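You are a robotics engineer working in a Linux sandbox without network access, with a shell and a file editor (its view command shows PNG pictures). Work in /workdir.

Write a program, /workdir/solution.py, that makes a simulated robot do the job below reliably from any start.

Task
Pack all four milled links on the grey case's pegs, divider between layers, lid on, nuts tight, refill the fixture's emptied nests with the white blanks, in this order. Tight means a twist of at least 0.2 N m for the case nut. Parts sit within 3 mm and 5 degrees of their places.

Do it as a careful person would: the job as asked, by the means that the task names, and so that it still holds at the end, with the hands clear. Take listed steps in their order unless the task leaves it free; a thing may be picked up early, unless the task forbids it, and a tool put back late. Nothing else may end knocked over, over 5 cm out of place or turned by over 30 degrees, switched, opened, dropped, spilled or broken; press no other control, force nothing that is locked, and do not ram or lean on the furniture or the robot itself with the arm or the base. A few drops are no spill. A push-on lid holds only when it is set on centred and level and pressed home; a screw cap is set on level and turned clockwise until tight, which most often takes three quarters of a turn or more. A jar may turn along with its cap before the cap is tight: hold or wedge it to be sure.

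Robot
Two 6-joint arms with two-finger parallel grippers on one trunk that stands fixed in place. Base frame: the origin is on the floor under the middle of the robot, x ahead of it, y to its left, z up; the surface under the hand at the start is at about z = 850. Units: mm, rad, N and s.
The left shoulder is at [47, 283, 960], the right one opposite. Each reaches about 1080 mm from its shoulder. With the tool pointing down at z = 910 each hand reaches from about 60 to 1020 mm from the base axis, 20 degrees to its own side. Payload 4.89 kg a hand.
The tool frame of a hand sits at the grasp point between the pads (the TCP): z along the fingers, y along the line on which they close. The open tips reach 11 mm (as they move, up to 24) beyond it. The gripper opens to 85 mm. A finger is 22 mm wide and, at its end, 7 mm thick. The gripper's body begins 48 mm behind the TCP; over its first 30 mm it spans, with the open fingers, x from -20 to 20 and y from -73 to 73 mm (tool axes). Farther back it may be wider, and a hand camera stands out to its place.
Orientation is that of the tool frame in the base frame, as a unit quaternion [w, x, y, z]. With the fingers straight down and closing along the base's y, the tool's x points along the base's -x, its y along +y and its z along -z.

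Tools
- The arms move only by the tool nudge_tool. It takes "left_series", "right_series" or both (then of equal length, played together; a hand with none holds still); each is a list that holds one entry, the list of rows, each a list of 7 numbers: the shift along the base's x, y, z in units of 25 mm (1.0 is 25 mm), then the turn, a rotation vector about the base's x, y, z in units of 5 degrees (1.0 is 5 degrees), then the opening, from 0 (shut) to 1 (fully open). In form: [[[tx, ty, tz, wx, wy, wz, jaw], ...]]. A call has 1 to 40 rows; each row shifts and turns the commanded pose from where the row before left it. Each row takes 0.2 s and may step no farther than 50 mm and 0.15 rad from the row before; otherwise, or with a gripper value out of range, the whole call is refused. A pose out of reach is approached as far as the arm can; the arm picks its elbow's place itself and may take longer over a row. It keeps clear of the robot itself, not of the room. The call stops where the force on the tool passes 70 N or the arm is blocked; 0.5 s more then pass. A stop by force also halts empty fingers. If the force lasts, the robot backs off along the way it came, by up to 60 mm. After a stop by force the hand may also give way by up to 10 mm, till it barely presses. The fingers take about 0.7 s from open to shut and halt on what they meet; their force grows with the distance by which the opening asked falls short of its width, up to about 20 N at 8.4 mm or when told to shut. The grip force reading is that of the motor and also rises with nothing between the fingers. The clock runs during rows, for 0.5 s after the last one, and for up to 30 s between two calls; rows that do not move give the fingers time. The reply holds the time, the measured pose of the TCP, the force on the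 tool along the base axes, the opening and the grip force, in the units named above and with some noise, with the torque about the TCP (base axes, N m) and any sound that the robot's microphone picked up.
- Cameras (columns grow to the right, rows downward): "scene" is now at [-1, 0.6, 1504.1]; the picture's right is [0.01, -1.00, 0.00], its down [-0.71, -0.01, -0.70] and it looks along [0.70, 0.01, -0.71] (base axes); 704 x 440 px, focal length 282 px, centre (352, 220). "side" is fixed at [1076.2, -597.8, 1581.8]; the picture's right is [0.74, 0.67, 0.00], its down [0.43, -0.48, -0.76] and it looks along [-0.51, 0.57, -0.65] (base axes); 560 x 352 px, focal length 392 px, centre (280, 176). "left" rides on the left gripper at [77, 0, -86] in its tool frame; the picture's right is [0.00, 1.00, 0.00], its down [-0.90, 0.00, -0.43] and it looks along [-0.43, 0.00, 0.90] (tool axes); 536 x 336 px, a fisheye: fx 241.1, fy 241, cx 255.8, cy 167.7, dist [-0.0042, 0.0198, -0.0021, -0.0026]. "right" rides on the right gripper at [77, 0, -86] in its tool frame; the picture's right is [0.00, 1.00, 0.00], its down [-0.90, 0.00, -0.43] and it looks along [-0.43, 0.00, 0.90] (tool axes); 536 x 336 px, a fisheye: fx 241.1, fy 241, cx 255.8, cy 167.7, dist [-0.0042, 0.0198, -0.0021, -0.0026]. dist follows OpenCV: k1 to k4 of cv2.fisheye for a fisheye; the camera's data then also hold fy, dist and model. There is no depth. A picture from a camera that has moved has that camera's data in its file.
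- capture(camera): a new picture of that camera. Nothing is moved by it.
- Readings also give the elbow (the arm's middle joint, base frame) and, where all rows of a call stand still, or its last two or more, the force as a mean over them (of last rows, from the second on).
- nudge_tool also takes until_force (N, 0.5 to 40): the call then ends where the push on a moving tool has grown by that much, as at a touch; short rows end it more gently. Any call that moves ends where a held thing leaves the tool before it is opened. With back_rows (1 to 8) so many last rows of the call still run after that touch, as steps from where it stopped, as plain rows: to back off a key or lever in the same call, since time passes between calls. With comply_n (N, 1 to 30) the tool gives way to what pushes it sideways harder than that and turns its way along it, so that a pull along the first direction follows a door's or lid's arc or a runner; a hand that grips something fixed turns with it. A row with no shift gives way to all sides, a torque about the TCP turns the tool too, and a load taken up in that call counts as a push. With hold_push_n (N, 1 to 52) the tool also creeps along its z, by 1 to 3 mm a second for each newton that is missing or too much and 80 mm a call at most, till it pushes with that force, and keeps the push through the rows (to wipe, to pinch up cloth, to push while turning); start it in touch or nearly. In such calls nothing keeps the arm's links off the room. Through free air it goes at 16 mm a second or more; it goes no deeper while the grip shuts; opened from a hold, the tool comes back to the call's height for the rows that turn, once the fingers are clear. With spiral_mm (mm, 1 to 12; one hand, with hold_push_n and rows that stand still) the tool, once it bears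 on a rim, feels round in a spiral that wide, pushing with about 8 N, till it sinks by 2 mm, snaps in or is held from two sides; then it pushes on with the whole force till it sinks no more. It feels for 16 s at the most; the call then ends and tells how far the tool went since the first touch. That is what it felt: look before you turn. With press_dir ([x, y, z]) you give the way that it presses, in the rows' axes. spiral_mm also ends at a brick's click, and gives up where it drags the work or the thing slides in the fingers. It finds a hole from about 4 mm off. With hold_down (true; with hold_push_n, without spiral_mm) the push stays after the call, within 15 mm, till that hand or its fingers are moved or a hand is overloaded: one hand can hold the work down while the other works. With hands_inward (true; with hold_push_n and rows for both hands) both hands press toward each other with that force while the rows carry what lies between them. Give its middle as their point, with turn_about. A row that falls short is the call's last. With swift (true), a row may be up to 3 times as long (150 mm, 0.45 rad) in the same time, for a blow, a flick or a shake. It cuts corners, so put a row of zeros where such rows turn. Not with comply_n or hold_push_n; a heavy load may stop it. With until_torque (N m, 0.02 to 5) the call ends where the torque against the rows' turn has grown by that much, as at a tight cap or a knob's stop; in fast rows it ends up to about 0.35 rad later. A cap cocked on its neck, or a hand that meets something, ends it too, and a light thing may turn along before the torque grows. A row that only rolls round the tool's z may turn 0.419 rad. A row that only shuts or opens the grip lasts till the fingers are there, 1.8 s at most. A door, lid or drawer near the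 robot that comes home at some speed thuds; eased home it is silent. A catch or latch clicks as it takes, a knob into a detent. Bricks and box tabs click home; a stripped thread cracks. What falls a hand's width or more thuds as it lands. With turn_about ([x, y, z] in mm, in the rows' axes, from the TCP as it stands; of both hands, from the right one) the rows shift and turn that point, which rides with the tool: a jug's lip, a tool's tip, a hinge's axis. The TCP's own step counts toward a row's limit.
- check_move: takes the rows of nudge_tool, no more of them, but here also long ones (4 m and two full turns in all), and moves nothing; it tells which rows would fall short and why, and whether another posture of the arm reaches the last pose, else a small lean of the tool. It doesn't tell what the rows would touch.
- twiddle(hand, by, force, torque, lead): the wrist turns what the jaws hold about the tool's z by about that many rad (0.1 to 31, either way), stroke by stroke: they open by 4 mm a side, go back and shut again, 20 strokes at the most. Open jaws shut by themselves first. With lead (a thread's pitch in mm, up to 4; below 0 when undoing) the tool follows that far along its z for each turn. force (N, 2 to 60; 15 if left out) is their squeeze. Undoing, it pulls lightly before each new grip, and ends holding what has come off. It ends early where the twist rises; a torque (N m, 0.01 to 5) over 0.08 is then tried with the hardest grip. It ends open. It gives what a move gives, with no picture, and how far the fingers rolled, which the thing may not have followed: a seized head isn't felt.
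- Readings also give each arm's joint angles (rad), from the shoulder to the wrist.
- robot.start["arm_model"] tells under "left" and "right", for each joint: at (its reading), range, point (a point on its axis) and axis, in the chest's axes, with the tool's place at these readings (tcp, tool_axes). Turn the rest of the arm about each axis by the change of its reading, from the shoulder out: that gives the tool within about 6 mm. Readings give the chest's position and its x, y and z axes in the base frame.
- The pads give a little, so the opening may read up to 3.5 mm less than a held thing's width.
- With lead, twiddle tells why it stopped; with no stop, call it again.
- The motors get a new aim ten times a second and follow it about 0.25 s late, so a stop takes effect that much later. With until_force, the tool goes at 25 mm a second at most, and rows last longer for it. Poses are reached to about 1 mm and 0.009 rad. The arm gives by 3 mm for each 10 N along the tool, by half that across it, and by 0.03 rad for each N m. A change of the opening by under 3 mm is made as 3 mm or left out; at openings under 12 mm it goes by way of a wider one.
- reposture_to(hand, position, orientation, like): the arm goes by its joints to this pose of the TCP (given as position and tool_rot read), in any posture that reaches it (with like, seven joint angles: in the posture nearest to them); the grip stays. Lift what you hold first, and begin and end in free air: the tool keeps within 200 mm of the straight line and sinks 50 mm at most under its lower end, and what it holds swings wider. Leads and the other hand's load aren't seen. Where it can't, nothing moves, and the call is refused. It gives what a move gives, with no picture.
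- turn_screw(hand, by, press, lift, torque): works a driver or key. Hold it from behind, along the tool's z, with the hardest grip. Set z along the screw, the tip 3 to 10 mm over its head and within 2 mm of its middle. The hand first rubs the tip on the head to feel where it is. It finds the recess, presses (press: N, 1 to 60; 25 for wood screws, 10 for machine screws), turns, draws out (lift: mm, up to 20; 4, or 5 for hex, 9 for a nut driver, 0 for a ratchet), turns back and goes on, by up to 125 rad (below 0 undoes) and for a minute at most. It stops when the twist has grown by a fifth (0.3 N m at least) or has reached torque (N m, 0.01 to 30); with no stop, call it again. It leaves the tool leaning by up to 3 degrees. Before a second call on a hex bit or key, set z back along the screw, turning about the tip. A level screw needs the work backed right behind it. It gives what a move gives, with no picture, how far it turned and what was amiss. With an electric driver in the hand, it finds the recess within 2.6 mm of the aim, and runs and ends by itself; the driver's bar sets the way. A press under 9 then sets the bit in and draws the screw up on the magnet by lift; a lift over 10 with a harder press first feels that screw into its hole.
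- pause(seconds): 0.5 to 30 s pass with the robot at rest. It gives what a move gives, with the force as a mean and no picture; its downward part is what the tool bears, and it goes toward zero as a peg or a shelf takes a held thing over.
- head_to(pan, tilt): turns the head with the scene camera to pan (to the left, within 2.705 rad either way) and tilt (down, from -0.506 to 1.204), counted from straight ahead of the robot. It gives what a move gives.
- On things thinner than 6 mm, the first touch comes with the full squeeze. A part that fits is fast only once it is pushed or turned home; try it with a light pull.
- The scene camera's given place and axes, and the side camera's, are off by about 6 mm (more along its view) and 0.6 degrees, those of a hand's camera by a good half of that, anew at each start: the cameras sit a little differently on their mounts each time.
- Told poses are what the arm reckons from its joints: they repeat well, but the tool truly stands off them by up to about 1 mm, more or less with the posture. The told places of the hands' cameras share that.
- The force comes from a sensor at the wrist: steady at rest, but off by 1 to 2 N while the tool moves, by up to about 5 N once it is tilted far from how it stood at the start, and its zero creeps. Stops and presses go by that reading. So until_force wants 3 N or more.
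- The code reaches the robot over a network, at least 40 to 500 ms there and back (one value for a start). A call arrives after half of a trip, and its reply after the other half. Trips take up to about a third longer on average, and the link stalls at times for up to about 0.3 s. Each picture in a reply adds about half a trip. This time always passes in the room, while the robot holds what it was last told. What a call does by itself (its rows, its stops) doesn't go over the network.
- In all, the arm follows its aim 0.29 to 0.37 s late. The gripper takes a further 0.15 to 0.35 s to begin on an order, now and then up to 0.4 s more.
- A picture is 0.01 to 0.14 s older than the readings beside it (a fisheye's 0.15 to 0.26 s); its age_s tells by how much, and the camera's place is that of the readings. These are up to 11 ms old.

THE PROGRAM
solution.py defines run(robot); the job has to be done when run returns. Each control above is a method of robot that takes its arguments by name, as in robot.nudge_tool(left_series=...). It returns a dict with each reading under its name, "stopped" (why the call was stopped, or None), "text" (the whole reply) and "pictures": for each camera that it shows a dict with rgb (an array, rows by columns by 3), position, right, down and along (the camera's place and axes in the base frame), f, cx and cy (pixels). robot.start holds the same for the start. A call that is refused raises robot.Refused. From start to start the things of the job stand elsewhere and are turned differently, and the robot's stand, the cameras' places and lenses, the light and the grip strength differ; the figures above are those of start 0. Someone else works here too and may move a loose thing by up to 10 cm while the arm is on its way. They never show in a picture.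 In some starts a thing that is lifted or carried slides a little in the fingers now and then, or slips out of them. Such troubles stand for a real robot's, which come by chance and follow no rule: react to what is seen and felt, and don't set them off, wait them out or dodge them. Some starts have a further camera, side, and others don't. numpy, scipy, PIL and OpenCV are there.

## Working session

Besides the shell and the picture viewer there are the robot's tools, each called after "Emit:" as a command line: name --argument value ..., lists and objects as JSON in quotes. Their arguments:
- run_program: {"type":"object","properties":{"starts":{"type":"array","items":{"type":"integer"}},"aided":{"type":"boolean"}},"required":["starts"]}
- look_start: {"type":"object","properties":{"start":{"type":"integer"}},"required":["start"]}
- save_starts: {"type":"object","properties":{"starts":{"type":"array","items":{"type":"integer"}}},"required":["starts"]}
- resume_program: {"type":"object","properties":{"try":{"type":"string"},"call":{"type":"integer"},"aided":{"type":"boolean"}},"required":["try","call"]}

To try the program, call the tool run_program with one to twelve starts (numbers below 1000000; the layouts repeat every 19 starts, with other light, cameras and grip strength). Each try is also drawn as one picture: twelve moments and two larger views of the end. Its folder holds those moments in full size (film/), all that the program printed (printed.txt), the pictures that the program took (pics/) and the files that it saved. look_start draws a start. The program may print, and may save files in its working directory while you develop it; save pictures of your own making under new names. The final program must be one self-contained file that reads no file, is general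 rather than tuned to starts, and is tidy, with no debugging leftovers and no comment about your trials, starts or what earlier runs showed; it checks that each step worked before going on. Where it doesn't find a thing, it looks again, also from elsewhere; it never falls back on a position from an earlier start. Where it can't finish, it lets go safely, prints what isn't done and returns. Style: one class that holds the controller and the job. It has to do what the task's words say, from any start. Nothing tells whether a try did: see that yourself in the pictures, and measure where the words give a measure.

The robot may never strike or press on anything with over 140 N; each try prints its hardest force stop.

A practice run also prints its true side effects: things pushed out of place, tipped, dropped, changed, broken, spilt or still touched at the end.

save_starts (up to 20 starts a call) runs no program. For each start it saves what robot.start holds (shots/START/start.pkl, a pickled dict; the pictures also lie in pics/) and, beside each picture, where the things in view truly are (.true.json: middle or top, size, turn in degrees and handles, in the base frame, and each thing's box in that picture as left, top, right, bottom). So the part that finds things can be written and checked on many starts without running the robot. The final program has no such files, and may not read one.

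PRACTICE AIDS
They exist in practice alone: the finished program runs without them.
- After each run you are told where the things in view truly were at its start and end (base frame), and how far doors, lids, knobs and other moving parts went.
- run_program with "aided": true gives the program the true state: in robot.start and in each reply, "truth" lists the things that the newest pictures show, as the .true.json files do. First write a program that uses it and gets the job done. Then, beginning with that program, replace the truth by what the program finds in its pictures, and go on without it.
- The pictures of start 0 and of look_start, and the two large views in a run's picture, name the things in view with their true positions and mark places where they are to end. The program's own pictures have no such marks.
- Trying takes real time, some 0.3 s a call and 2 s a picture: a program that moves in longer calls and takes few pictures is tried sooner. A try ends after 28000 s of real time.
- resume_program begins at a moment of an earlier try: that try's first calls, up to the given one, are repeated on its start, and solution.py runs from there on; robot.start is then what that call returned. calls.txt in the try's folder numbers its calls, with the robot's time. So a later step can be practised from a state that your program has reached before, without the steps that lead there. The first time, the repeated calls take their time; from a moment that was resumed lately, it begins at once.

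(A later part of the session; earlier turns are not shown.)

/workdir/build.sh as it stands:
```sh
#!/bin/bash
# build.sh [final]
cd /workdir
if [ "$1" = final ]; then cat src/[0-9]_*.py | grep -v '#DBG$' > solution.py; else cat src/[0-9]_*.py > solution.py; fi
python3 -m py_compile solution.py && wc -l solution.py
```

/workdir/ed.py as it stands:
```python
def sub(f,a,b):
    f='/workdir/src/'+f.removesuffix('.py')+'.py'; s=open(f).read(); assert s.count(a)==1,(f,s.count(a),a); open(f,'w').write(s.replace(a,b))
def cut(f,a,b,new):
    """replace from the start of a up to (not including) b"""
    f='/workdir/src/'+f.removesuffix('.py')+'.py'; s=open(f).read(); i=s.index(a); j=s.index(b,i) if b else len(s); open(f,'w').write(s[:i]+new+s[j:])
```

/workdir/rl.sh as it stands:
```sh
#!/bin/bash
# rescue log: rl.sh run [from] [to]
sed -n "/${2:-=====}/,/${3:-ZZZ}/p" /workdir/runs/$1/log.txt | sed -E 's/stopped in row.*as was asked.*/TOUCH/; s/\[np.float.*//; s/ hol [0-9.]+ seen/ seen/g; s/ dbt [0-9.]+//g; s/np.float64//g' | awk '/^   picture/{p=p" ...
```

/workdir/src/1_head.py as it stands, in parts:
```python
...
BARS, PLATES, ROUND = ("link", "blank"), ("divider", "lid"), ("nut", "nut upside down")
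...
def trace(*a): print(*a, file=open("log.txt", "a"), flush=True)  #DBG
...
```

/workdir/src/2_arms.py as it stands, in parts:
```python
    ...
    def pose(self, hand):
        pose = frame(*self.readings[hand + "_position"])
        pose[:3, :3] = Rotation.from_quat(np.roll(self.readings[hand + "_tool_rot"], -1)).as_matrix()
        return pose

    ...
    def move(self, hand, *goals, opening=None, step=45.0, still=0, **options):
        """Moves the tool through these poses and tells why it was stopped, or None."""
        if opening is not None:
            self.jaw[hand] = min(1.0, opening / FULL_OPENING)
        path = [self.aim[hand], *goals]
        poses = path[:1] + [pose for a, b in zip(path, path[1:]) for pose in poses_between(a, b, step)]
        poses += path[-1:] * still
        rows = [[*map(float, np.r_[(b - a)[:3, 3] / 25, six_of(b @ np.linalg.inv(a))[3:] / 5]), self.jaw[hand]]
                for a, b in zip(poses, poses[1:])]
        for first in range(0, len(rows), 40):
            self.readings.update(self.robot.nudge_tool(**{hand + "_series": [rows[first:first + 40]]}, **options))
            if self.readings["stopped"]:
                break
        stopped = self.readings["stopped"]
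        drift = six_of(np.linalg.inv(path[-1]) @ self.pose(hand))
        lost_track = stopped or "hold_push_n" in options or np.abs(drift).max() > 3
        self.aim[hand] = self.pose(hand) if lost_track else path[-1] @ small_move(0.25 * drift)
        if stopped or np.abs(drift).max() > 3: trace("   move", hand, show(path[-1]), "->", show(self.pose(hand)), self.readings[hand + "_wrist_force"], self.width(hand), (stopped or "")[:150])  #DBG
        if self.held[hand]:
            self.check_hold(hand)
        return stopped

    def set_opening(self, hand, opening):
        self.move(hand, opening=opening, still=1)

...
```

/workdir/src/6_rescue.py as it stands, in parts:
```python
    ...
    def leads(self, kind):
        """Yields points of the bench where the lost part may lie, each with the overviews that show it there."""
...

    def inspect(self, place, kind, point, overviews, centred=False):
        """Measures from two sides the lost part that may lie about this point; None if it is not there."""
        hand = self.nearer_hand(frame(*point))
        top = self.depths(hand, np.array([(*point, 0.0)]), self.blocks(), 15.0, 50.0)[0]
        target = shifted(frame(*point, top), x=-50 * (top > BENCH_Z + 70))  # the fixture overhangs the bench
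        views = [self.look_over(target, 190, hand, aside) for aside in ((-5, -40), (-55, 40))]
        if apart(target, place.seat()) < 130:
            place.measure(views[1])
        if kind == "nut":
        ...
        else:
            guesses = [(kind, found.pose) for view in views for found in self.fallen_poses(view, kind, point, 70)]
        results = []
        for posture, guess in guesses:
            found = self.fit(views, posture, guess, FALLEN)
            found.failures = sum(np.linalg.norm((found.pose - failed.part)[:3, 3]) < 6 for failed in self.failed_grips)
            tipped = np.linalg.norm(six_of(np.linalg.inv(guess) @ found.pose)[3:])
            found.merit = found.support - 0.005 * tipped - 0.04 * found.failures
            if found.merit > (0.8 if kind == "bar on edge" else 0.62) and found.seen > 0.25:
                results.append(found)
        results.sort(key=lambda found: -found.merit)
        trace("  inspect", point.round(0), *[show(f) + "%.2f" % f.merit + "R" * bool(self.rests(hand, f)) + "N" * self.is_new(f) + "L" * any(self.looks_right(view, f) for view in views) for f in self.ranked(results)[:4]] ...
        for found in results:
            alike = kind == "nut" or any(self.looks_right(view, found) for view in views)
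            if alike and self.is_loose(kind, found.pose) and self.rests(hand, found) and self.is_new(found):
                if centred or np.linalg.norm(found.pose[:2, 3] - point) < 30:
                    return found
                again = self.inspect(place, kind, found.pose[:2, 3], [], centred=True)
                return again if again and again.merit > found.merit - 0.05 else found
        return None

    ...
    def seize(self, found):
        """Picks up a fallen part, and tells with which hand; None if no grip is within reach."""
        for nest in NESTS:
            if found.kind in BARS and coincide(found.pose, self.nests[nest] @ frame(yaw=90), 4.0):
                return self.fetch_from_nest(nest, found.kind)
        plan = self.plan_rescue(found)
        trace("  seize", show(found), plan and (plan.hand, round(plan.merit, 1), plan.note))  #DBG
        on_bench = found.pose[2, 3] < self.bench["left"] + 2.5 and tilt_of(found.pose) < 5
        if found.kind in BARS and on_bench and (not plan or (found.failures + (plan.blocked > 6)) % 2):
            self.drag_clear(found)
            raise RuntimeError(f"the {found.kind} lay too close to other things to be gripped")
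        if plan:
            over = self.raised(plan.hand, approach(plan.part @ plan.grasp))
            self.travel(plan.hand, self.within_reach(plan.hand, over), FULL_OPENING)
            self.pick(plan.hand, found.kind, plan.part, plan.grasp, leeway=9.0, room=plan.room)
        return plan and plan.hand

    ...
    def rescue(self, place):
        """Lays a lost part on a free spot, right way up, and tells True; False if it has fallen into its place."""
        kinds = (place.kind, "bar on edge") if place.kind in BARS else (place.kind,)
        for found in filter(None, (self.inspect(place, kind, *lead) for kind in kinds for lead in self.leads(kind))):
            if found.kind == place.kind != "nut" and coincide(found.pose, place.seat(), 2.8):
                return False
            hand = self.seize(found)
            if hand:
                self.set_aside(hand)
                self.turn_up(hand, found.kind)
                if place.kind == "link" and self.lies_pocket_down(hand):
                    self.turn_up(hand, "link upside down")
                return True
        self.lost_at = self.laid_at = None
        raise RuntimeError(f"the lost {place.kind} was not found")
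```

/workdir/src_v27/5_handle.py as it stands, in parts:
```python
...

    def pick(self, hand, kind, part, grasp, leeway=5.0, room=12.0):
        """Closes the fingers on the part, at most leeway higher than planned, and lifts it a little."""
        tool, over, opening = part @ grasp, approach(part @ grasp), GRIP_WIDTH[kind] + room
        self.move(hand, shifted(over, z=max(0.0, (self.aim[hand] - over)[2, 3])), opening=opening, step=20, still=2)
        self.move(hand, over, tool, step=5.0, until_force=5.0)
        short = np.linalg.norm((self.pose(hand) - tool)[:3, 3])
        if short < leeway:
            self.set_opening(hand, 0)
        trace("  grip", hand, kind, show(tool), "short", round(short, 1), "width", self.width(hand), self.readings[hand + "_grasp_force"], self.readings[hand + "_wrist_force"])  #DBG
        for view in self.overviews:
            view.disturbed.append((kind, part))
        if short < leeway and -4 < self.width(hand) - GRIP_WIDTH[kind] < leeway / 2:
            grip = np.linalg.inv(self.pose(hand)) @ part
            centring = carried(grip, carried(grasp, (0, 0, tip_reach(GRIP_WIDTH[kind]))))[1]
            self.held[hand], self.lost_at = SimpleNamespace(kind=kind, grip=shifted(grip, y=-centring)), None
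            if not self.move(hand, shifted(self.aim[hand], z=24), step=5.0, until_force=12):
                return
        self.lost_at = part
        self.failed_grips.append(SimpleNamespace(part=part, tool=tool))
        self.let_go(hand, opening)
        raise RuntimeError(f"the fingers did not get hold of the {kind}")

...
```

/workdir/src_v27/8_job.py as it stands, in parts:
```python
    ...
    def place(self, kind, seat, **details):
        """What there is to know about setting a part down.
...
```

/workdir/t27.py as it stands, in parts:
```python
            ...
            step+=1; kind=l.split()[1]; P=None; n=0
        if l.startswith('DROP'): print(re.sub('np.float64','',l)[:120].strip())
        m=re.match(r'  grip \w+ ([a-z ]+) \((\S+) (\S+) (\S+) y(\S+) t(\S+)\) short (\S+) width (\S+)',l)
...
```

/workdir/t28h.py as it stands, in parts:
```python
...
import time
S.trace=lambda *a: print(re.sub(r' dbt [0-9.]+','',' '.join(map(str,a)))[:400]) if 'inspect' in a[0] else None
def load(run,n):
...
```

```bash
cd /workdir && for s in 10 12; do echo "######## $s"; awk '/===== blank/{n++} n>=1' runs/033_start$s/log.txt | grep -E "=====|DROP|SETBACK|seize|  drag|  grip|harness|blocked|laid|   move.*(passed|blocked)" | sed -E 's/ hol [0-9.]+ seen [0-9.]+//g; s/ dbt [0-9.]+//g; s/np.float64//g; s/array//g' | cut -c1-160 | head -60; done
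```

```text
######## 10
===== blank None 1048.0 call 419
  grip left blank (509.5 361.0 878.6 y-19.25 t25.50) short 0.9 width 31.6 20.6 [-0.6, 0.0, 0.3]
DROPPED blank [509.9 360.8 903.1] 0.0 [([500.0, 272.0, 858.0], 90.0, 0), ([508.0, 362.0, 858.0], 71.0, 0)]
!!!!! SETBACK the blank slipped out of the fingers call 429 (508.9 361.2 874.2 y-19.25 t0.01)
  seize <blank (508.2 361.9 849.9 y-18.92 t0.21) sup 0.98> ('left', 29.8, ('(508.2 362.0 875.9 y-18.92 t0.21)', 10, 0.0))
  grip left blank (508.2 362.0 875.9 y-18.92 t0.21) short 0.4 width 31.6 20.6 [-0.8, 0.7, -0.1]
  laid blank 316.4324704148705 0 -0.5
  grip left blank (316.2 0.2 878.6 y90.16 t25.50) short 0.6 width 31.6 20.3 [-0.4, 2.0, -1.7]
===== blank None 1155.6 call 466
  grip left blank (519.6 271.7 878.6 y-0.42 t25.50) short 0.4 width 31.6 20.5 [-0.7, 0.4, 0.2]
DROPPED blank [585.4 327.6 993. ] 0.0 [([547.0, 318.0, 866.0], -96.0, 90)]
!!!!! SETBACK the blank slipped out of the fingers call 478 (569.3 336.7 964.9 y-29.95 t0.33)
  seize <blank (555.4 320.9 847.3 y-6.02 t22.87) sup 0.64> ('left', (23.3), ('(555.1 317.8 869.8 y-5.95 t0.16)', 10, 3.2))
  grip left blank (555.1 317.8 869.8 y-5.95 t0.16) short 2.4 width 16.0 21.1 [-1.5, 0.9, 4.7]
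!!!!! SETBACK the fingers did not get hold of the blank call 494 (555.1 317.8 843.8 y-5.95 t0.16)
  seize <blank (774.7 102.5 934.4 y-89.80 t18.08) sup 0.74> ('left', (23.1), ('(769.2 96.9 961.3 y-90.21 t24.59)', 10, 4.2))
  grip left blank (769.2 96.9 961.3 y-90.21 t24.59) short 2.4 width 13.2 21.4 [-19.5, -5.4, 3.2]
!!!!! SETBACK the fingers did not get hold of the blank call 518 (773.7 102.5 933.0 y-90.21 t9.30)
  seize <blank (779.6 104.4 932.4 y-88.96 t16.30) sup 0.78> ('left', (16.1), ('(777.4 104.3 956.0 y91.08 t0.15)', 10, 10.3))
  grip left blank (777.4 104.3 956.0 y91.08 t0.15) short 9.1 width 42.4 0.1 [-1.1, 0.4, 0.2]
!!!!! SETBACK the fingers did not get hold of the blank call 545 (777.4 104.3 930.0 y-88.92 t0.15)
  seize <blank (782.9 101.8 939.4 y-88.29 t42.65) sup 0.75> ('left', (9.6), ('(777.3 111.8 959.5 y90.97 t38.80)', 10, 9.0))
  grip left blank (777.3 111.8 959.5 y90.97 t38.80) short 7.7 width 0.0 16.9 [3.3, 2.5, -2.3]
!!!!! SETBACK the fingers did not get hold of the blank call 555 (777.5 101.6 931.9 y-89.03 t0.80)
  seize <blank (785.1 77.3 895.2 y-90.09 t42.85) sup 0.65> ('left', (-13.1), ('(768.4 41.2 913.1 y-90.09 t42.85)', 10, 36.7))
  grip left blank (768.4 41.2 913.1 y-90.09 t42.85) short 23.9 width 41.2 0.1 [-1.3, -0.2, -2.5]
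!!!!! SETBACK the fingers did not get hold of the blank call 592 (785.1 77.3 895.2 y-90.09 t42.85)
  seize <blank (774.5 125.0 869.0 y-73.37 t43.10) sup 0.64> ('left', (-47.1), ('(776.4 164.3 899.3 y95.62 t24.95)', 10, 64.1))
  grip left blank (776.4 164.3 899.3 y95.62 t24.95) short 60.6 width 41.6 0.2 [-0.5, 2.2, -2.0]
!!!!! SETBACK the fingers did not get hold of the blank call 630 (779.3 127.0 862.1 y-84.38 t13.14)
  seize <blank (782.9 104.8 940.8 y-88.13 t44.93) sup 0.77> ('left', (8.3), ('(777.2 104.9 958.8 y-88.99 t0.86)', 10, 7.7))
  grip left blank (777.2 104.9 958.8 y-88.99 t0.86) short 6.4 width 0.0 16.7 [-0.7, 0.0, -0.6]
!!!!! SETBACK the fingers did not get hold of the blank call 646 (777.2 104.6 932.8 y-88.99 t0.86)
  seize <blank (782.3 101.3 937.6 y-88.20 t34.97) sup 0.73> ('left', (6.5), ('(778.2 66.8 958.6 y90.81 t1.42)', 10, 8.0))
  grip left blank (778.2 66.8 958.6 y90.81 t1.42) short 6.7 width 0.0 17.0 [-2.0, 0.0, 0.9]
!!!!! SETBACK the fingers did not get hold of the blank call 656 (777.7 101.1 931.8 y-89.19 t1.42)
  seize <blank (782.4 116.3 939.9 y-89.05 t40.95) sup 0.71> ('left', (8.7), ('(776.0 160.8 961.0 y91.50 t37.36)', 10, 4.2))
  grip left blank (776.0 160.8 961.0 y91.50 t37.36) short 0.9 width 12.7 21.0 [-25.2, 2.0, 3.4]
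!!!!! SETBACK the fingers did not get hold of the blank call 672 (777.2 116.3 932.8 y-88.50 t0.64)
  seize <blank (787.4 102.5 936.9 y-87.29 t36.02) sup 0.66> ('left', (2.9), ('(784.0 67.6 957.3 y-87.87 t0.80)', 10, 9.2))
  grip left blank (784.0 67.6 957.3 y-87.87 t0.80) short 7.9 width 0.0 15.7 [-1.3, 0.2, -0.7]
!!!!! SETBACK the fingers did not get hold of the blank call 688 (782.7 102.2 930.8 y-87.87 t0.80)
  seize <blank (787.3 99.6 937.2 y-87.38 t33.97) sup 0.75> ('left', (1.7), ('(781.4 134.6 957.2 y-87.81 t0.64)', 10, 9.3))
  grip left blank (781.4 134.6 957.2 y-87.81 t0.64) short 8.2 width 0.0 17.0 [-0.6, 0.6, -0.6]
!!!!! SETBACK the fingers did not get hold of the blank call 698 (782.8 99.3 931.6 y-87.81 t0.64)
  seize <blank (787.2 99.2 936.6 y-87.76 t33.10) sup 0.77> ('right', (-0.1), ('(784.6 54.3 958.9 y-87.77 t37.98)', 10, 9.0))
  grip right blank (784.6 54.3 958.9 y-87.77 t37.98) short 8.6 width 0.0 16.7 [3.1, -1.3, -1.7]
!!!!! SETBACK the fingers did not get hold of the blank call 709 (782.9 99.1 931.2 y-87.77 t0.02)
  seize <blank (787.0 98.7 940.7 y-86.85 t35.82) sup 0.72> ('left', (3.6), ('(783.1 74.2 963.2 y91.82 t39.85)', 10, 5.2))
  grip left blank (783.1 74.2 963.2 y91.82 t39.85) short 3.8 width 0.0 17.0 [-1.1, 2.4, -2.9]
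!!!!! SETBACK the fingers did not get hold of the blank call 720 (782.3 98.4 934.7 y-88.18 t1.85)
######## 12
===== blank None 1036.6 call 503
  grip left blank (557.6 204.2 878.4 y-16.10 t25.46) short 0.3 width 31.6 21.4 [0.1, -0.4, 1.2]
DROPPED blank [607.2 167.2 945.7] 0.0 [([581.0, 188.0, 858.0], -96.0, 0), ([575.0, 293.0, 858.0], 76.0, 0)]
!!!!! SETBACK the blank slipped out of the fingers call 515 (606.6 167.2 917.4 y9.34 t0.34)
  seize <blank (581.3 188.0 849.2 y-6.54 t0.42) sup 0.99> ('left', 29.9, ('(581.2 187.9 875.2 y-6.54 t0.42)', 10, 0.0))
  grip left blank (581.2 187.9 875.2 y-6.54 t0.42) short 0.2 width 31.6 20.5 [-0.3, 0.0, 0.7]
!!!!! SETBACK the blank slipped out of the fingers call 531 (448.6 72.0 885.8 y53.44 t0.34)
  seize <blank (479.4 113.8 850.1 y28.21 t0.55) sup 0.99> ('left', 29.7, ('(479.2 113.9 876.1 y28.21 t0.55)', 10, 0.0))
  grip left blank (479.2 113.9 876.1 y28.21 t0.55) short 0.1 width 31.6 20.6 [0.4, -0.5, 0.5]
  laid blank 366.3173743662269 0 0.6
  grip left blank (367.1 0.3 878.4 y89.76 t25.45) short 0.6 width 31.6 20.6 [-0.1, -1.2, 0.8]
!!!!! SETBACK the blank slipped out of the fingers call 559 (367.0 0.1 874.0 y89.76 t0.05)
  seize <blank (368.1 -1.3 849.6 y85.48 t2.36) sup 0.95> ('left', 29.1, ('(367.1 -1.3 875.5 y85.48 t2.36)', 10, 0.0))
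  grip left blank (367.1 -1.3 875.5 y85.48 t2.36) short 0.4 width 32.0 20.4 [-0.3, -0.1, 0.3]
  laid blank 366.3173743662269 0 -0.0
  grip left blank (366.8 -0.2 878.5 y90.16 t25.48) short 0.8 width 31.6 20.6 [0.4, -1.8, 0.7]
===== blank None 1217.0 call 596
  grip left blank (592.4 289.0 878.3 y-13.71 t25.49) short 0.1 width 32.0 20.8 [0.7, -0.3, 1.8]
DROPPED blank [644.7 319.1 993.1] 0.0 [([603.0, 303.0, 866.0], 74.0, 90)]
!!!!! SETBACK the blank slipped out of the fingers call 608 (630.1 330.0 964.6 y-36.20 t0.40)
  seize <blank (621.6 231.5 857.8 y-10.07 t52.92) sup 0.76> ('left', (22.0), ('(622.8 237.7 874.1 y-10.45 t0.29)', 10, 0.0))
  grip left blank (622.8 237.7 874.1 y-10.45 t0.29) short 0.8 width 16.0 20.2 [1.0, -0.2, 1.1]
!!!!! SETBACK the fingers did not get hold of the blank call 628 (622.7 237.7 848.1 y-10.45 t0.29)
  seize <blank (621.3 227.3 866.8 y-10.38 t30.34) sup 0.66> ('left', (25.4), ('(623.6 240.2 889.3 y-10.38 t30.34)', 10, 0.0))
  grip left blank (623.6 240.2 889.3 y-10.38 t30.34) short 0.4 width 20.4 20.7 [-0.8, 0.2, 6.0]
!!!!! SETBACK the fingers did not get hold of the blank call 647 (621.3 227.3 866.8 y-10.38 t30.34)
  seize <blank (699.4 142.8 930.8 y-87.81 t16.72) sup 0.67> ('left', (28.4), ('(693.8 137.8 955.7 y92.19 t16.72)', 10, 0.0))
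  grip left blank (693.8 137.8 955.7 y92.19 t16.72) short 0.6 width 10.9 21.0 [-11.4, 1.8, 2.5]
!!!!! SETBACK the fingers did not get hold of the blank call 662 (699.4 142.8 930.8 y-87.81 t16.72)
  seize <blank (623.0 233.5 866.1 y-10.54 t3.38) sup 0.65> ('left', (22.7), ('(629.3 230.7 894.5 y-10.54 t25.42)', 10, 0.0))
  grip left blank (629.3 230.7 894.5 y-10.54 t25.42) short 0.8 width 16.0 21.2 [-0.2, -0.9, 2.0]
!!!!! SETBACK the fingers did not get hold of the blank call 694 (623.0 233.5 866.1 y-10.54 t3.38)
  seize <blank (620.7 227.3 859.2 y-10.83 t43.36) sup 0.71> ('left', (12.6), ('(598.1 243.6 880.7 y-10.75 t42.79)', 10, 2.8))
  grip left blank (598.1 243.6 880.7 y-10.75 t42.79) short 28.6 width 42.0 0.1 [0.1, -1.2, 1.8]
!!!!! SETBACK the fingers did not get hold of the blank call 705 (621.0 228.8 855.0 y-10.75 t21.68)
  seize <blank (623.9 243.5 859.3 y-10.27 t47.86) sup 0.76> ('left', (13.7), ('(620.2 224.6 876.7 y-10.27 t47.86)', 10, 9.5))
  grip left blank (620.2 224.6 876.7 y-10.27 t47.86) short 11.6 width 42.3 0.1 [-0.8, -0.1, 1.2]
!!!!! SETBACK the fingers did not get hold of the blank call 716 (623.9 243.5 859.3 y-10.27 t47.86)
  seize <blank (620.3 231.2 839.7 y-10.64 t17.37) sup 0.65> ('left', (4.2), ('(586.4 240.0 863.2 y-10.66 t0.06)', 10, 9.3))
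  grip left blank (586.4 240.0 863.2 y-10.66 t0.06) short 8.7 width 16.0 20.5 [-1.6, 0.3, 7.6]
!!!!! SETBACK the fingers did not get hold of the blank call 727 (620.7 233.5 837.2 y-10.66 t0.06)
  seize <blank (620.8 226.8 859.2 y-10.60 t41.99) sup 0.71> ('left', (9.5), ('(657.1 231.1 879.6 y-10.53 t20.99)', 10, 1.6))
  grip left blank (657.1 231.1 879.6 y-10.53 t20.99) short 0.7 width 16.0 20.5 [-0.1, -0.7, 1.2]
!!!!! SETBACK the fingers did not get hold of the blank call 746 (621.0 228.3 855.3 y-10.53 t20.99)
  seize <blank (630.1 232.7 847.0 y-9.77 t32.96) sup 0.66> ('left', (1.4), ('(662.8 217.8 869.3 y-9.97 t16.49)', 10, 10.5))
  grip left blank (662.8 217.8 869.3 y-9.97 t16.49) short 9.4 width 41.7 0.2 [0.8, -0.4, 2.1]
!!!!! SETBACK the fingers did not get hold of the blank call 757 (629.9 231.2 844.0 y-9.97 t16.49)
  seize <blank (620.5 226.2 843.6 y-10.12 t18.48) sup 0.71> ('left', (-1.3), ('(596.1 233.2 868.6 y-10.11 t37.96)', 10, 6.2))
  grip left blank (596.1 233.2 868.6 y-10.11 t37.96) short 31.1 width 41.7 0.0 [0.3, -1.1, 1.3]
!!!!! SETBACK the fingers did not get hold of the blank call 774 (620.9 228.7 840.9 y-10.11 t0.04)
  seize <blank (619.5 213.8 876.1 y-10.34 t32.27) sup 0.64> ('left', (10.4), ('(587.4 233.7 897.9 y-10.34 t32.27)', 10, 0.0))
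  grip left blank (587.4 233.7 897.9 y-10.34 t32.27) short 1.3 width 2.4 15.6 [0.6, 0.3, 9.2]
!!!!! SETBACK the fingers did not get hold of the blank call 792 (619.5 213.8 876.1 y-10.34 t32.27)
  seize <blank (621.9 219.8 849.8 y-0.82 t0.79) sup 0.84> ('left', (3.5), ('(586.6 220.4 875.4 y-0.82 t0.79)', 10, 0.0))
  grip left blank (586.6 220.4 875.4 y-0.82 t0.79) short 0.6 width 31.6 20.9 [0.3, -0.3, 1.4]
  laid blank 366.3173743662269 0 0.1
  grip left blank (366.6 -18.6 878.4 y-90.20 t25.50) short 0.8 width 31.6 21.2 [0.0, 0.2, 1.8]
```

```bash
cd /workdir && W=200 ./rl.sh 033_start16 "===== link left nest" ZZZ | grep -v "inspect \[[^]]*\]$" | sed -E 's/array//g' | head -50
```

```text
===== link left nest 251.6 call 135
    pics 35
  grip left link (805.8 439.1 956.0 y-89.98 t25.56) short 0.6 width 31.6 35.0 [-1.2, -0.7, -0.7]
DROPPED link [782.3 384.4 993.3] 0.0 [([806.0, 457.0, 940.0], 0.0, 6)]
!!!!! SETBACK the link slipped out of the fingers call 146 (775.0 400.9 964.9 y-66.35 t0.39)
    pics 37 38
  inspect [775. 401.] <link (805.9 457.0 932.2 y-89.73 t5.43) sup 0.92 seen 0.57>0.92RNL
    pics 39 40
  inspect [806. 457.] <link (806.4 457.0 931.8 y-89.63 t5.51) sup 0.97 seen 0.94>0.97RNL
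  seize <link (806.4 457.0 931.8 y-89.63 t5.51) sup 0.97 seen 0.94> ('left', 28.5, ('(806.9 449.8 960.3 y-89.63 t32.56)', 10, 0.0))
  grip left link (806.9 449.8 960.3 y-89.63 t32.56) short 0.8 width 31.6 34.9 [0.1, -0.8, -0.6]
DROPPED link [702.3 355.2 997.4] 0.0 [([755.0, 397.0, 899.0], -60.0, 90)]
!!!!! SETBACK the link slipped out of the fingers call 163 (697.0 361.2 969.3 y-51.39 t4.37)
    pics 42 43
    pics 44
    pics 45
    pics 46
    pics 47 48
  inspect [694. -27.] <link (685.2 -24.8 872.6 y-89.78 t1.56) sup 0.99 seen 1.00>0.87NL
    pics 49
    pics 50
    pics 51 52
  inspect [690. -43.] <link (685.6 -24.8 872.5 y-89.72 t0.31) sup 1.00 seen 1.00>0.99NL
    pics 53
    pics 54
    pics 55
    pics 56
    pics 57 58
    pics 59
    pics 60 61
  inspect [723. 105.] <bar on edge (754.1 106.9 910.7 y-90.99 t13.60) sup 0.93 seen 0.76>0.88L
    pics 62 63
    pics 64 65
    pics 66
    pics 67
    pics 68 69
    pics 70 71
    pics 72
    pics 73
    pics 74 75
    pics 76 77
    pics 78 79
    pics 80
    pics 81 82
    pics 83 84
  inspect [732.  59.] <bar on edge (754.1 105.3 908.3 y-92.54 t16.98) sup 0.91 seen 0.72>0.89L
    pics 85 86
  inspect [718.  86.] <bar on edge (756.8 104.0 907.7 y-94.26 t13.08) sup 0.94 seen 0.75>0.91NL
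    pics 87
    pics 88 89
```

```bash
cd /workdir && W=260 ./rl.sh 033_start10 "===== blank None 1155" ZZZ | head -24; W=260 ./rl.sh 033_start12 "===== blank None 1217" ZZZ | head -30; cat t28.py | head -30
```

```text
===== blank None 1155.6 call 466
    pics 94
    pics 95
  grip left blank (519.6 271.7 878.6 y-0.42 t25.50) short 0.4 width 31.6 20.5 [-0.7, 0.4, 0.2]
DROPPED blank [585.4 327.6 993. ] 0.0 [([547.0, 318.0, 866.0], -96.0, 90)]
!!!!! SETBACK the blank slipped out of the fingers call 478 (569.3 336.7 964.9 y-29.95 t0.33)
    pics 97 98
  inspect [569. 337.]
    pics 99
    pics 100 101
  inspect [546. 332.] <blank (555.4 320.9 847.3 y-6.02 t22.87) sup 0.64 seen 1.00>0.63RNL
  seize <blank (555.4 320.9 847.3 y-6.02 t22.87) sup 0.64 seen 1.00> ('left', (23.3), ('(555.1 317.8 869.8 y-5.95 t0.16)', 10, 3.2))
  grip left blank (555.1 317.8 869.8 y-5.95 t0.16) short 2.4 width 16.0 21.1 [-1.5, 0.9, 4.7]
!!!!! SETBACK the fingers did not get hold of the blank call 494 (555.1 317.8 843.8 y-5.95 t0.16)
    pics 102 103
  inspect [555. 318.]
    pics 104
    pics 105 106
  inspect [545. 333.] <blank (592.5 260.9 836.5 y-91.30 t13.16) sup 0.69 seen 0.93>0.67
    pics 107
    pics 108 109
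  inspect [799. 119.] <blank (863.0 100.2 928.8 y-91.92 t4.22) sup 0.91 seen 0.60>0.90L <blank (806.4 101.1 927.6 y90.18 t0.52) sup 0.78 seen 0.94>0.77NL <blank (774.7 102.5 934.4 y-89.80 t18.08) sup 0.74 seen 0.97>0.71RNL <blank (769.7 124.8 872.8 y-89.08 t7.
  seize <blank (774.7 102.5 934.4 y-89.80 t18.08) sup 0.74 seen 0.97> ('left', (23.1), ('(769.2 96.9 961.3 y-90.21 t24.59)', 10, 4.2))
  grip left blank (769.2 96.9 961.3 y-90.21 t24.59) short 2.4 width 13.2 21.4 [-19.5, -5.4, 3.2]
===== blank None 1217.0 call 596
    pics 107
    pics 108
  grip left blank (592.4 289.0 878.3 y-13.71 t25.49) short 0.1 width 32.0 20.8 [0.7, -0.3, 1.8]
DROPPED blank [644.7 319.1 993.1] 0.0 [([603.0, 303.0, 866.0], 74.0, 90)]
!!!!! SETBACK the blank slipped out of the fingers call 608 (630.1 330.0 964.6 y-36.20 t0.40)
    pics 110 111
  inspect [630. 330.] <blank (599.1 300.4 841.0 y-7.53 t6.83) sup 0.67 seen 1.00>0.66RL
    pics 112
    pics 113 114
  inspect [623. 304.] <blank (621.6 231.5 857.8 y-10.07 t52.92) sup 0.76 seen 1.00>0.75RNL <blank (626.1 256.4 876.1 y-10.76 t34.99) sup 0.70 seen 1.00>0.69RNL <blank (687.5 250.1 904.2 y-89.71 t7.64) sup 0.68 seen 0.74>0.63RNL <blank (663.9 267.7 930.2 y-91.7
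    pics 115 116
  inspect [622. 231.] <blank (622.3 232.0 868.3 y-10.55 t28.38) sup 0.67 seen 1.00>0.66RNL
  seize <blank (621.6 231.5 857.8 y-10.07 t52.92) sup 0.76 seen 1.00> ('left', (22.0), ('(622.8 237.7 874.1 y-10.45 t0.29)', 10, 0.0))
  grip left blank (622.8 237.7 874.1 y-10.45 t0.29) short 0.8 width 16.0 20.2 [1.0, -0.2, 1.1]
!!!!! SETBACK the fingers did not get hold of the blank call 628 (622.7 237.7 848.1 y-10.45 t0.29)
    pics 117 118
  inspect [623. 238.]
    pics 119
    pics 120 121
  inspect [638. 230.] <blank (621.3 227.3 866.8 y-10.38 t30.34) sup 0.66 seen 1.00>0.65RNL
  seize <blank (621.3 227.3 866.8 y-10.38 t30.34) sup 0.66 seen 1.00> ('left', (25.4), ('(623.6 240.2 889.3 y-10.38 t30.34)', 10, 0.0))
  grip left blank (623.6 240.2 889.3 y-10.38 t30.34) short 0.4 width 20.4 20.7 [-0.8, 0.2, 6.0]
!!!!! SETBACK the fingers did not get hold of the blank call 647 (621.3 227.3 866.8 y-10.38 t30.34)
    pics 122 123
  inspect [621. 227.] <blank (629.2 230.3 848.8 y-10.12 t33.15) sup 0.64 seen 1.00>0.63RNL <blank (699.4 142.8 930.8 y-87.81 t16.72) sup 0.67 seen 0.43>0.65RNL
    pics 124 125
  inspect [699. 143.]
  seize <blank (699.4 142.8 930.8 y-87.81 t16.72) sup 0.67 seen 0.43> ('left', (28.4), ('(693.8 137.8 955.7 y92.19 t16.72)', 10, 0.0))
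  grip left blank (693.8 137.8 955.7 y92.19 t16.72) short 0.6 width 10.9 21.0 [-11.4, 1.8, 2.5]
from rv import *
import time
S.trace=lambda *a: print(re.sub(r' dbt [0-9.]+','',' '.join(map(str,a)))[:400]) if 'inspect' in a[0] else None
def load(run,n):
    P=fix(state(run,n)); P.first_views=[view(P,run,k) for k,_ in P.firsts]
    for v in P.first_views: v.disturbed=P.disturbed
    P.first_views[0].disturbed.append(('link',P.nests['left nest'])); return P
for run,n,pics,c,pairs in (('022_start15',5,(66,84,82),(849,307),((66,84),(65,66),(82,84))),('022_start2',5,(76,85,80),(800,430),((76,85),(91,85),(79,80)))):
    P=load(run,n); print(run)
    for k in ():
        t=time.time(); r=P.ranked(P.fallen_poses(view(P,run,k),'link',np.array(c),70)); print(k,round(time.time()-t,1),[S.show(f) for f in r[:2]])
    for pr in pairs:
        it=iter([view(P,run,k) for k in pr]); P.look_over=lambda *a:next(it)
        f=P.inspect(NS(kind='link',seat=lambda:S.frame()),'link',np.array(c,float),[])
        print('   ->',pr,f and S.six_of(S.frame(yaw=90)@f.pose).round(1), f and (lambda p:p and (p.hand,p.note,round(p.merit,1)))(P.plan_rescue(f)))
P=load('022_start15',5); p=P.plan_rescue(NS(kind='bar on edge',pose=S.frame(864,307,927,-90))); print(p.hand,p.note,p.merit)
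P=load('022_start2',4); P.case=S.frame(655.3,-25.5,849.7); p=P.plan_rescue(NS(kind='link',pose=S.frame(721.7,62.4,874.4,-89.8)@S.turn((0,-29.3,0)))); print(p.hand,p.note,p.merit)
```

```bash
cd /workdir && cat > t35.py <<'E'
import glob,re,collections
R=collections.defaultdict(list)
for f in sorted(glob.glob('runs/0[1-3]*/log.txt')):
    if int(f[5:8])<19: continue
    L=open(f).read().splitlines()
    for i,l in enumerate(L):
        m=re.match(r'  seize <([a-z ]+) \((\S+) (\S+) (\S+) y(\S+) t(\S+)\) sup (\S+) hol (\S+) seen (\S+)',l)
        if not m: continue
        nxt=[x for x in L[i+1:i+25] if re.match(r'  grip|!!!!!|  seize|  drag',x)]
        if not nxt or not nxt[0].startswith('  grip'): continue
        ok=not(len(nxt)>1 and 'did not get hold' in nxt[1])
        R[m[1],ok].append((float(m[7]),f[5:-8],round(float(m[4])),round(float(m[6]))))
for k in sorted(R):
    v=sorted(R[k]); print(k,len(v),[s[0] for s in v][:60])
    if k[1]: print('     lowest',v[:5])
E
python3 t35.py
```

```text
('bar on edge', False) 56 [0.65, 0.66, 0.66, 0.69, 0.69, 0.69, 0.69, 0.72, 0.73, 0.73, 0.75, 0.75, 0.75, 0.76, 0.76, 0.76, 0.77, 0.79, 0.81, 0.81, 0.81, 0.81, 0.82, 0.83, 0.83, 0.83, 0.83, 0.85, 0.85, 0.85, 0.85, 0.85, 0.86, 0.87, 0.87, 0.88, 0.88, 0.88, 0.88, 0.88, 0.89, 0.91, 0.91, 0.92, 0.92, 0.92, 0.93, 0.95, 0.96, 0.97, 0.97, 0.97, 0.97, 0.98, 0.99, 0.99]
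('bar on edge', True) 8 [0.89, 0.94, 0.95, 0.97, 1.0, 1.0, 1.0, 1.0]
     lowest [(0.89, '023_start3', 852, 0), (0.94, '029_start15', 932, 41), (0.95, '029_start13', 926, 16), (0.97, '029_start7', 928, 21), (1.0, '022_start18', 850, 0)]
('blank', False) 29 [0.64, 0.64, 0.64, 0.65, 0.65, 0.65, 0.66, 0.66, 0.66, 0.67, 0.71, 0.71, 0.71, 0.71, 0.72, 0.73, 0.74, 0.75, 0.75, 0.76, 0.76, 0.77, 0.77, 0.78, 0.87, 0.96, 0.97, 0.99, 0.99]
('blank', True) 16 [0.67, 0.84, 0.84, 0.91, 0.95, 0.96, 0.98, 0.98, 0.99, 0.99, 0.99, 0.99, 1.0, 1.0, 1.0, 1.0]
     lowest [(0.67, '021_start0', 927, 4), (0.84, '033_start12', 850, 1), (0.84, '033_start4', 851, 0), (0.91, '033_start4', 850, 1), (0.95, '033_start12', 850, 2)]
('divider', False) 4 [0.83, 0.83, 0.86, 0.88]
('divider', True) 13 [0.81, 0.91, 0.97, 0.97, 0.98, 0.99, 0.99, 1.0, 1.0, 1.0, 1.0, 1.0, 1.0]
     lowest [(0.81, '019_start43', 879, 3), (0.91, '021_start1', 871, 24), (0.97, '022_start15', 850, 1), (0.97, '022_start6', 849, 1), (0.98, '021_start13', 850, 1)]
('lid', True) 7 [0.99, 0.99, 1.0, 1.0, 1.0, 1.0, 1.0]
     lowest [(0.99, '027_start127', 875, 16), (0.99, '033_start4', 860, 6), (1.0, '022_start18', 849, 0), (1.0, '022_start6', 862, 10), (1.0, '024_start102', 850, 0)]
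('link', False) 49 [0.65, 0.65, 0.66, 0.67, 0.69, 0.73, 0.73, 0.75, 0.75, 0.75, 0.76, 0.76, 0.76, 0.77, 0.77, 0.77, 0.82, 0.83, 0.96, 0.96, 0.97, 0.97, 0.97, 0.97, 0.98, 0.98, 0.98, 0.98, 0.98, 0.99, 0.99, 0.99, 0.99, 1.0, 1.0, 1.0, 1.0, 1.0, 1.0, 1.0, 1.0, 1.0, 1.0, 1.0, 1.0, 1.0, 1.0, 1.0, 1.0]
('link', True) 84 [0.68, 0.84, 0.84, 0.85, 0.85, 0.86, 0.86, 0.88, 0.88, 0.89, 0.9, 0.9, 0.9, 0.91, 0.91, 0.91, 0.92, 0.93, 0.93, 0.94, 0.94, 0.94, 0.94, 0.94, 0.94, 0.95, 0.95, 0.95, 0.95, 0.96, 0.96, 0.97, 0.97, 0.97, 0.97, 0.98, 0.98, 0.98, 0.98, 0.98, 0.98, 0.98, 0.98, 0.99, 0.99, 0.99, 0.99, 0.99, 0.99, 0.99, 0.99, 0.99, 0.99, 0.99, 0.99, 1.0, 1.0, 1.0, 1.0, 1.0]
     lowest [(0.68, '022_start2', 871, 26), (0.84, '021_start3', 850, 3), (0.84, '023_start3', 933, 6), (0.85, '029_start3', 850, 1), (0.85, '029_start3', 879, 35)]
('nut', True) 13 [0.82, 0.84, 0.87, 0.89, 0.9, 0.9, 0.92, 0.93, 0.94, 0.96, 0.99, 0.99, 1.0]
     lowest [(0.82, '033_start10', 849, 3), (0.84, '021_start0', 903, 2), (0.87, '022_start6', 849, 2), (0.89, '022_start6', 848, 2), (0.9, '033_start12', 849, 3)]
('nut on edge', True) 2 [0.88, 0.89]
     lowest [(0.88, '026_start118', 848, 26), (0.89, '021_start3', 849, 0)]
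('nut upside down', True) 4 [0.87, 0.9, 0.93, 0.97]
     lowest [(0.87, '033_start8', 849, 1), (0.9, '033_start12', 849, 2), (0.93, '033_start12', 848, 2), (0.97, '022_start18', 850, 3)]
```

```bash
cd /workdir && cat > e1.py <<'E'
from ed import *
sub('6_rescue','def inspect(self, place, kind, point, overviews, centred=False):','def inspect(self, place, kind, least, point, overviews, centred=False):')
sub('6_rescue','''            if found.merit > (0.8 if kind == "bar on edge" else 0.62) and found.seen > 0.25:''','''            if found.merit > least and found.seen > 0.25:''')
sub('6_rescue','again = self.inspect(place, kind, found.pose[:2, 3], [], centred=True)','again = self.inspect(place, kind, least, found.pose[:2, 3], [], centred=True)')
sub('6_rescue','''        kinds = (place.kind, "bar on edge") if place.kind in BARS else (place.kind,)
        for found in filter(None, (self.inspect(place, kind, *lead) for kind in kinds for lead in self.leads(kind))):
''','''        rounds = [(place.kind, 0.78)] + [("bar on edge", 0.8)] * (place.kind in BARS) + [(place.kind, 0.62)]
        finds = (self.inspect(place, kind, least, *lead) for kind, least in rounds for lead in self.leads(kind))
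        for found in filter(None, finds):
''')
sub('6_rescue','leeway=9.0, room=plan.room)','leeway=9.0, room=plan.room, comply_n=6)')
sub('5_handle','def pick(self, hand, kind, part, grasp, leeway=5.0, room=12.0):','def pick(self, hand, kind, part, grasp, leeway=5.0, room=12.0, **closing):')
sub('5_handle','''            self.set_opening(hand, 0)
        trace("  grip"''','''            self.move(hand, opening=0, still=1, **closing)
        trace("  grip"''')
sub('2_arms','''lost_track = stopped or "hold_push_n" in options or''','''lost_track = stopped or options.keys() & {"hold_push_n", "comply_n"} or''')
E
python3 e1.py && ./build.sh; cat res.py; ls runs/033_start10/*.pkl; grep -n "STATE" runs/033_start10/log.txt runs/033_start12/log.txt | tail -22 | sed -E 's/STATE.*call/call/'
```

```text
1519 solution.py
# res.py RUN_DIR stateN [extra.py]: builds a solution.py that goes on from that state
import sys,pickle,base64,subprocess
subprocess.run('/workdir/build.sh')
raw=open(f'/workdir/runs/{sys.argv[1]}/state{sys.argv[2]}.pkl','rb').read(); st=pickle.loads(raw)
extra=open(sys.argv[3]).read() if len(sys.argv)>3 else 'def go(P): P.work()\n'
open('/workdir/solution.py','a').write(f'''
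{extra}
def run(robot):
    import pickle,base64
    robot=Counted(robot); P=LinkPacker(robot); st=pickle.loads(base64.b64decode({base64.b64encode(raw)!r}))
    robot.n=st.pop("call"); vars(P).update(st); P.skip={sys.argv[2]}; go(P)
''')
print('call',st['call'])
runs/033_start10/state1.pkl
runs/033_start10/state10.pkl
runs/033_start10/state2.pkl
runs/033_start10/state3.pkl
runs/033_start10/state4.pkl
runs/033_start10/state5.pkl
runs/033_start10/state6.pkl
runs/033_start10/state7.pkl
runs/033_start10/state8.pkl
runs/033_start10/state9.pkl
runs/033_start10/log.txt:41:call 53
runs/033_start10/log.txt:80:call 109
runs/033_start10/log.txt:99:call 129
runs/033_start10/log.txt:117:call 149
runs/033_start10/log.txt:135:call 167
runs/033_start10/log.txt:184:call 235
runs/033_start10/log.txt:202:call 254
runs/033_start10/log.txt:257:call 319
runs/033_start10/log.txt:347:call 419
runs/033_start10/log.txt:381:call 466
runs/033_start12/log.txt:51:call 70
runs/033_start12/log.txt:70:call 91
runs/033_start12/log.txt:117:call 159
runs/033_start12/log.txt:135:call 180
runs/033_start12/log.txt:153:call 199
runs/033_start12/log.txt:170:call 219
runs/033_start12/log.txt:188:call 241
runs/033_start12/log.txt:243:call 305
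runs/033_start12/log.txt:374:call 503
runs/033_start12/log.txt:435:call 596
runs/033_start12/log.txt:591:call 830
```

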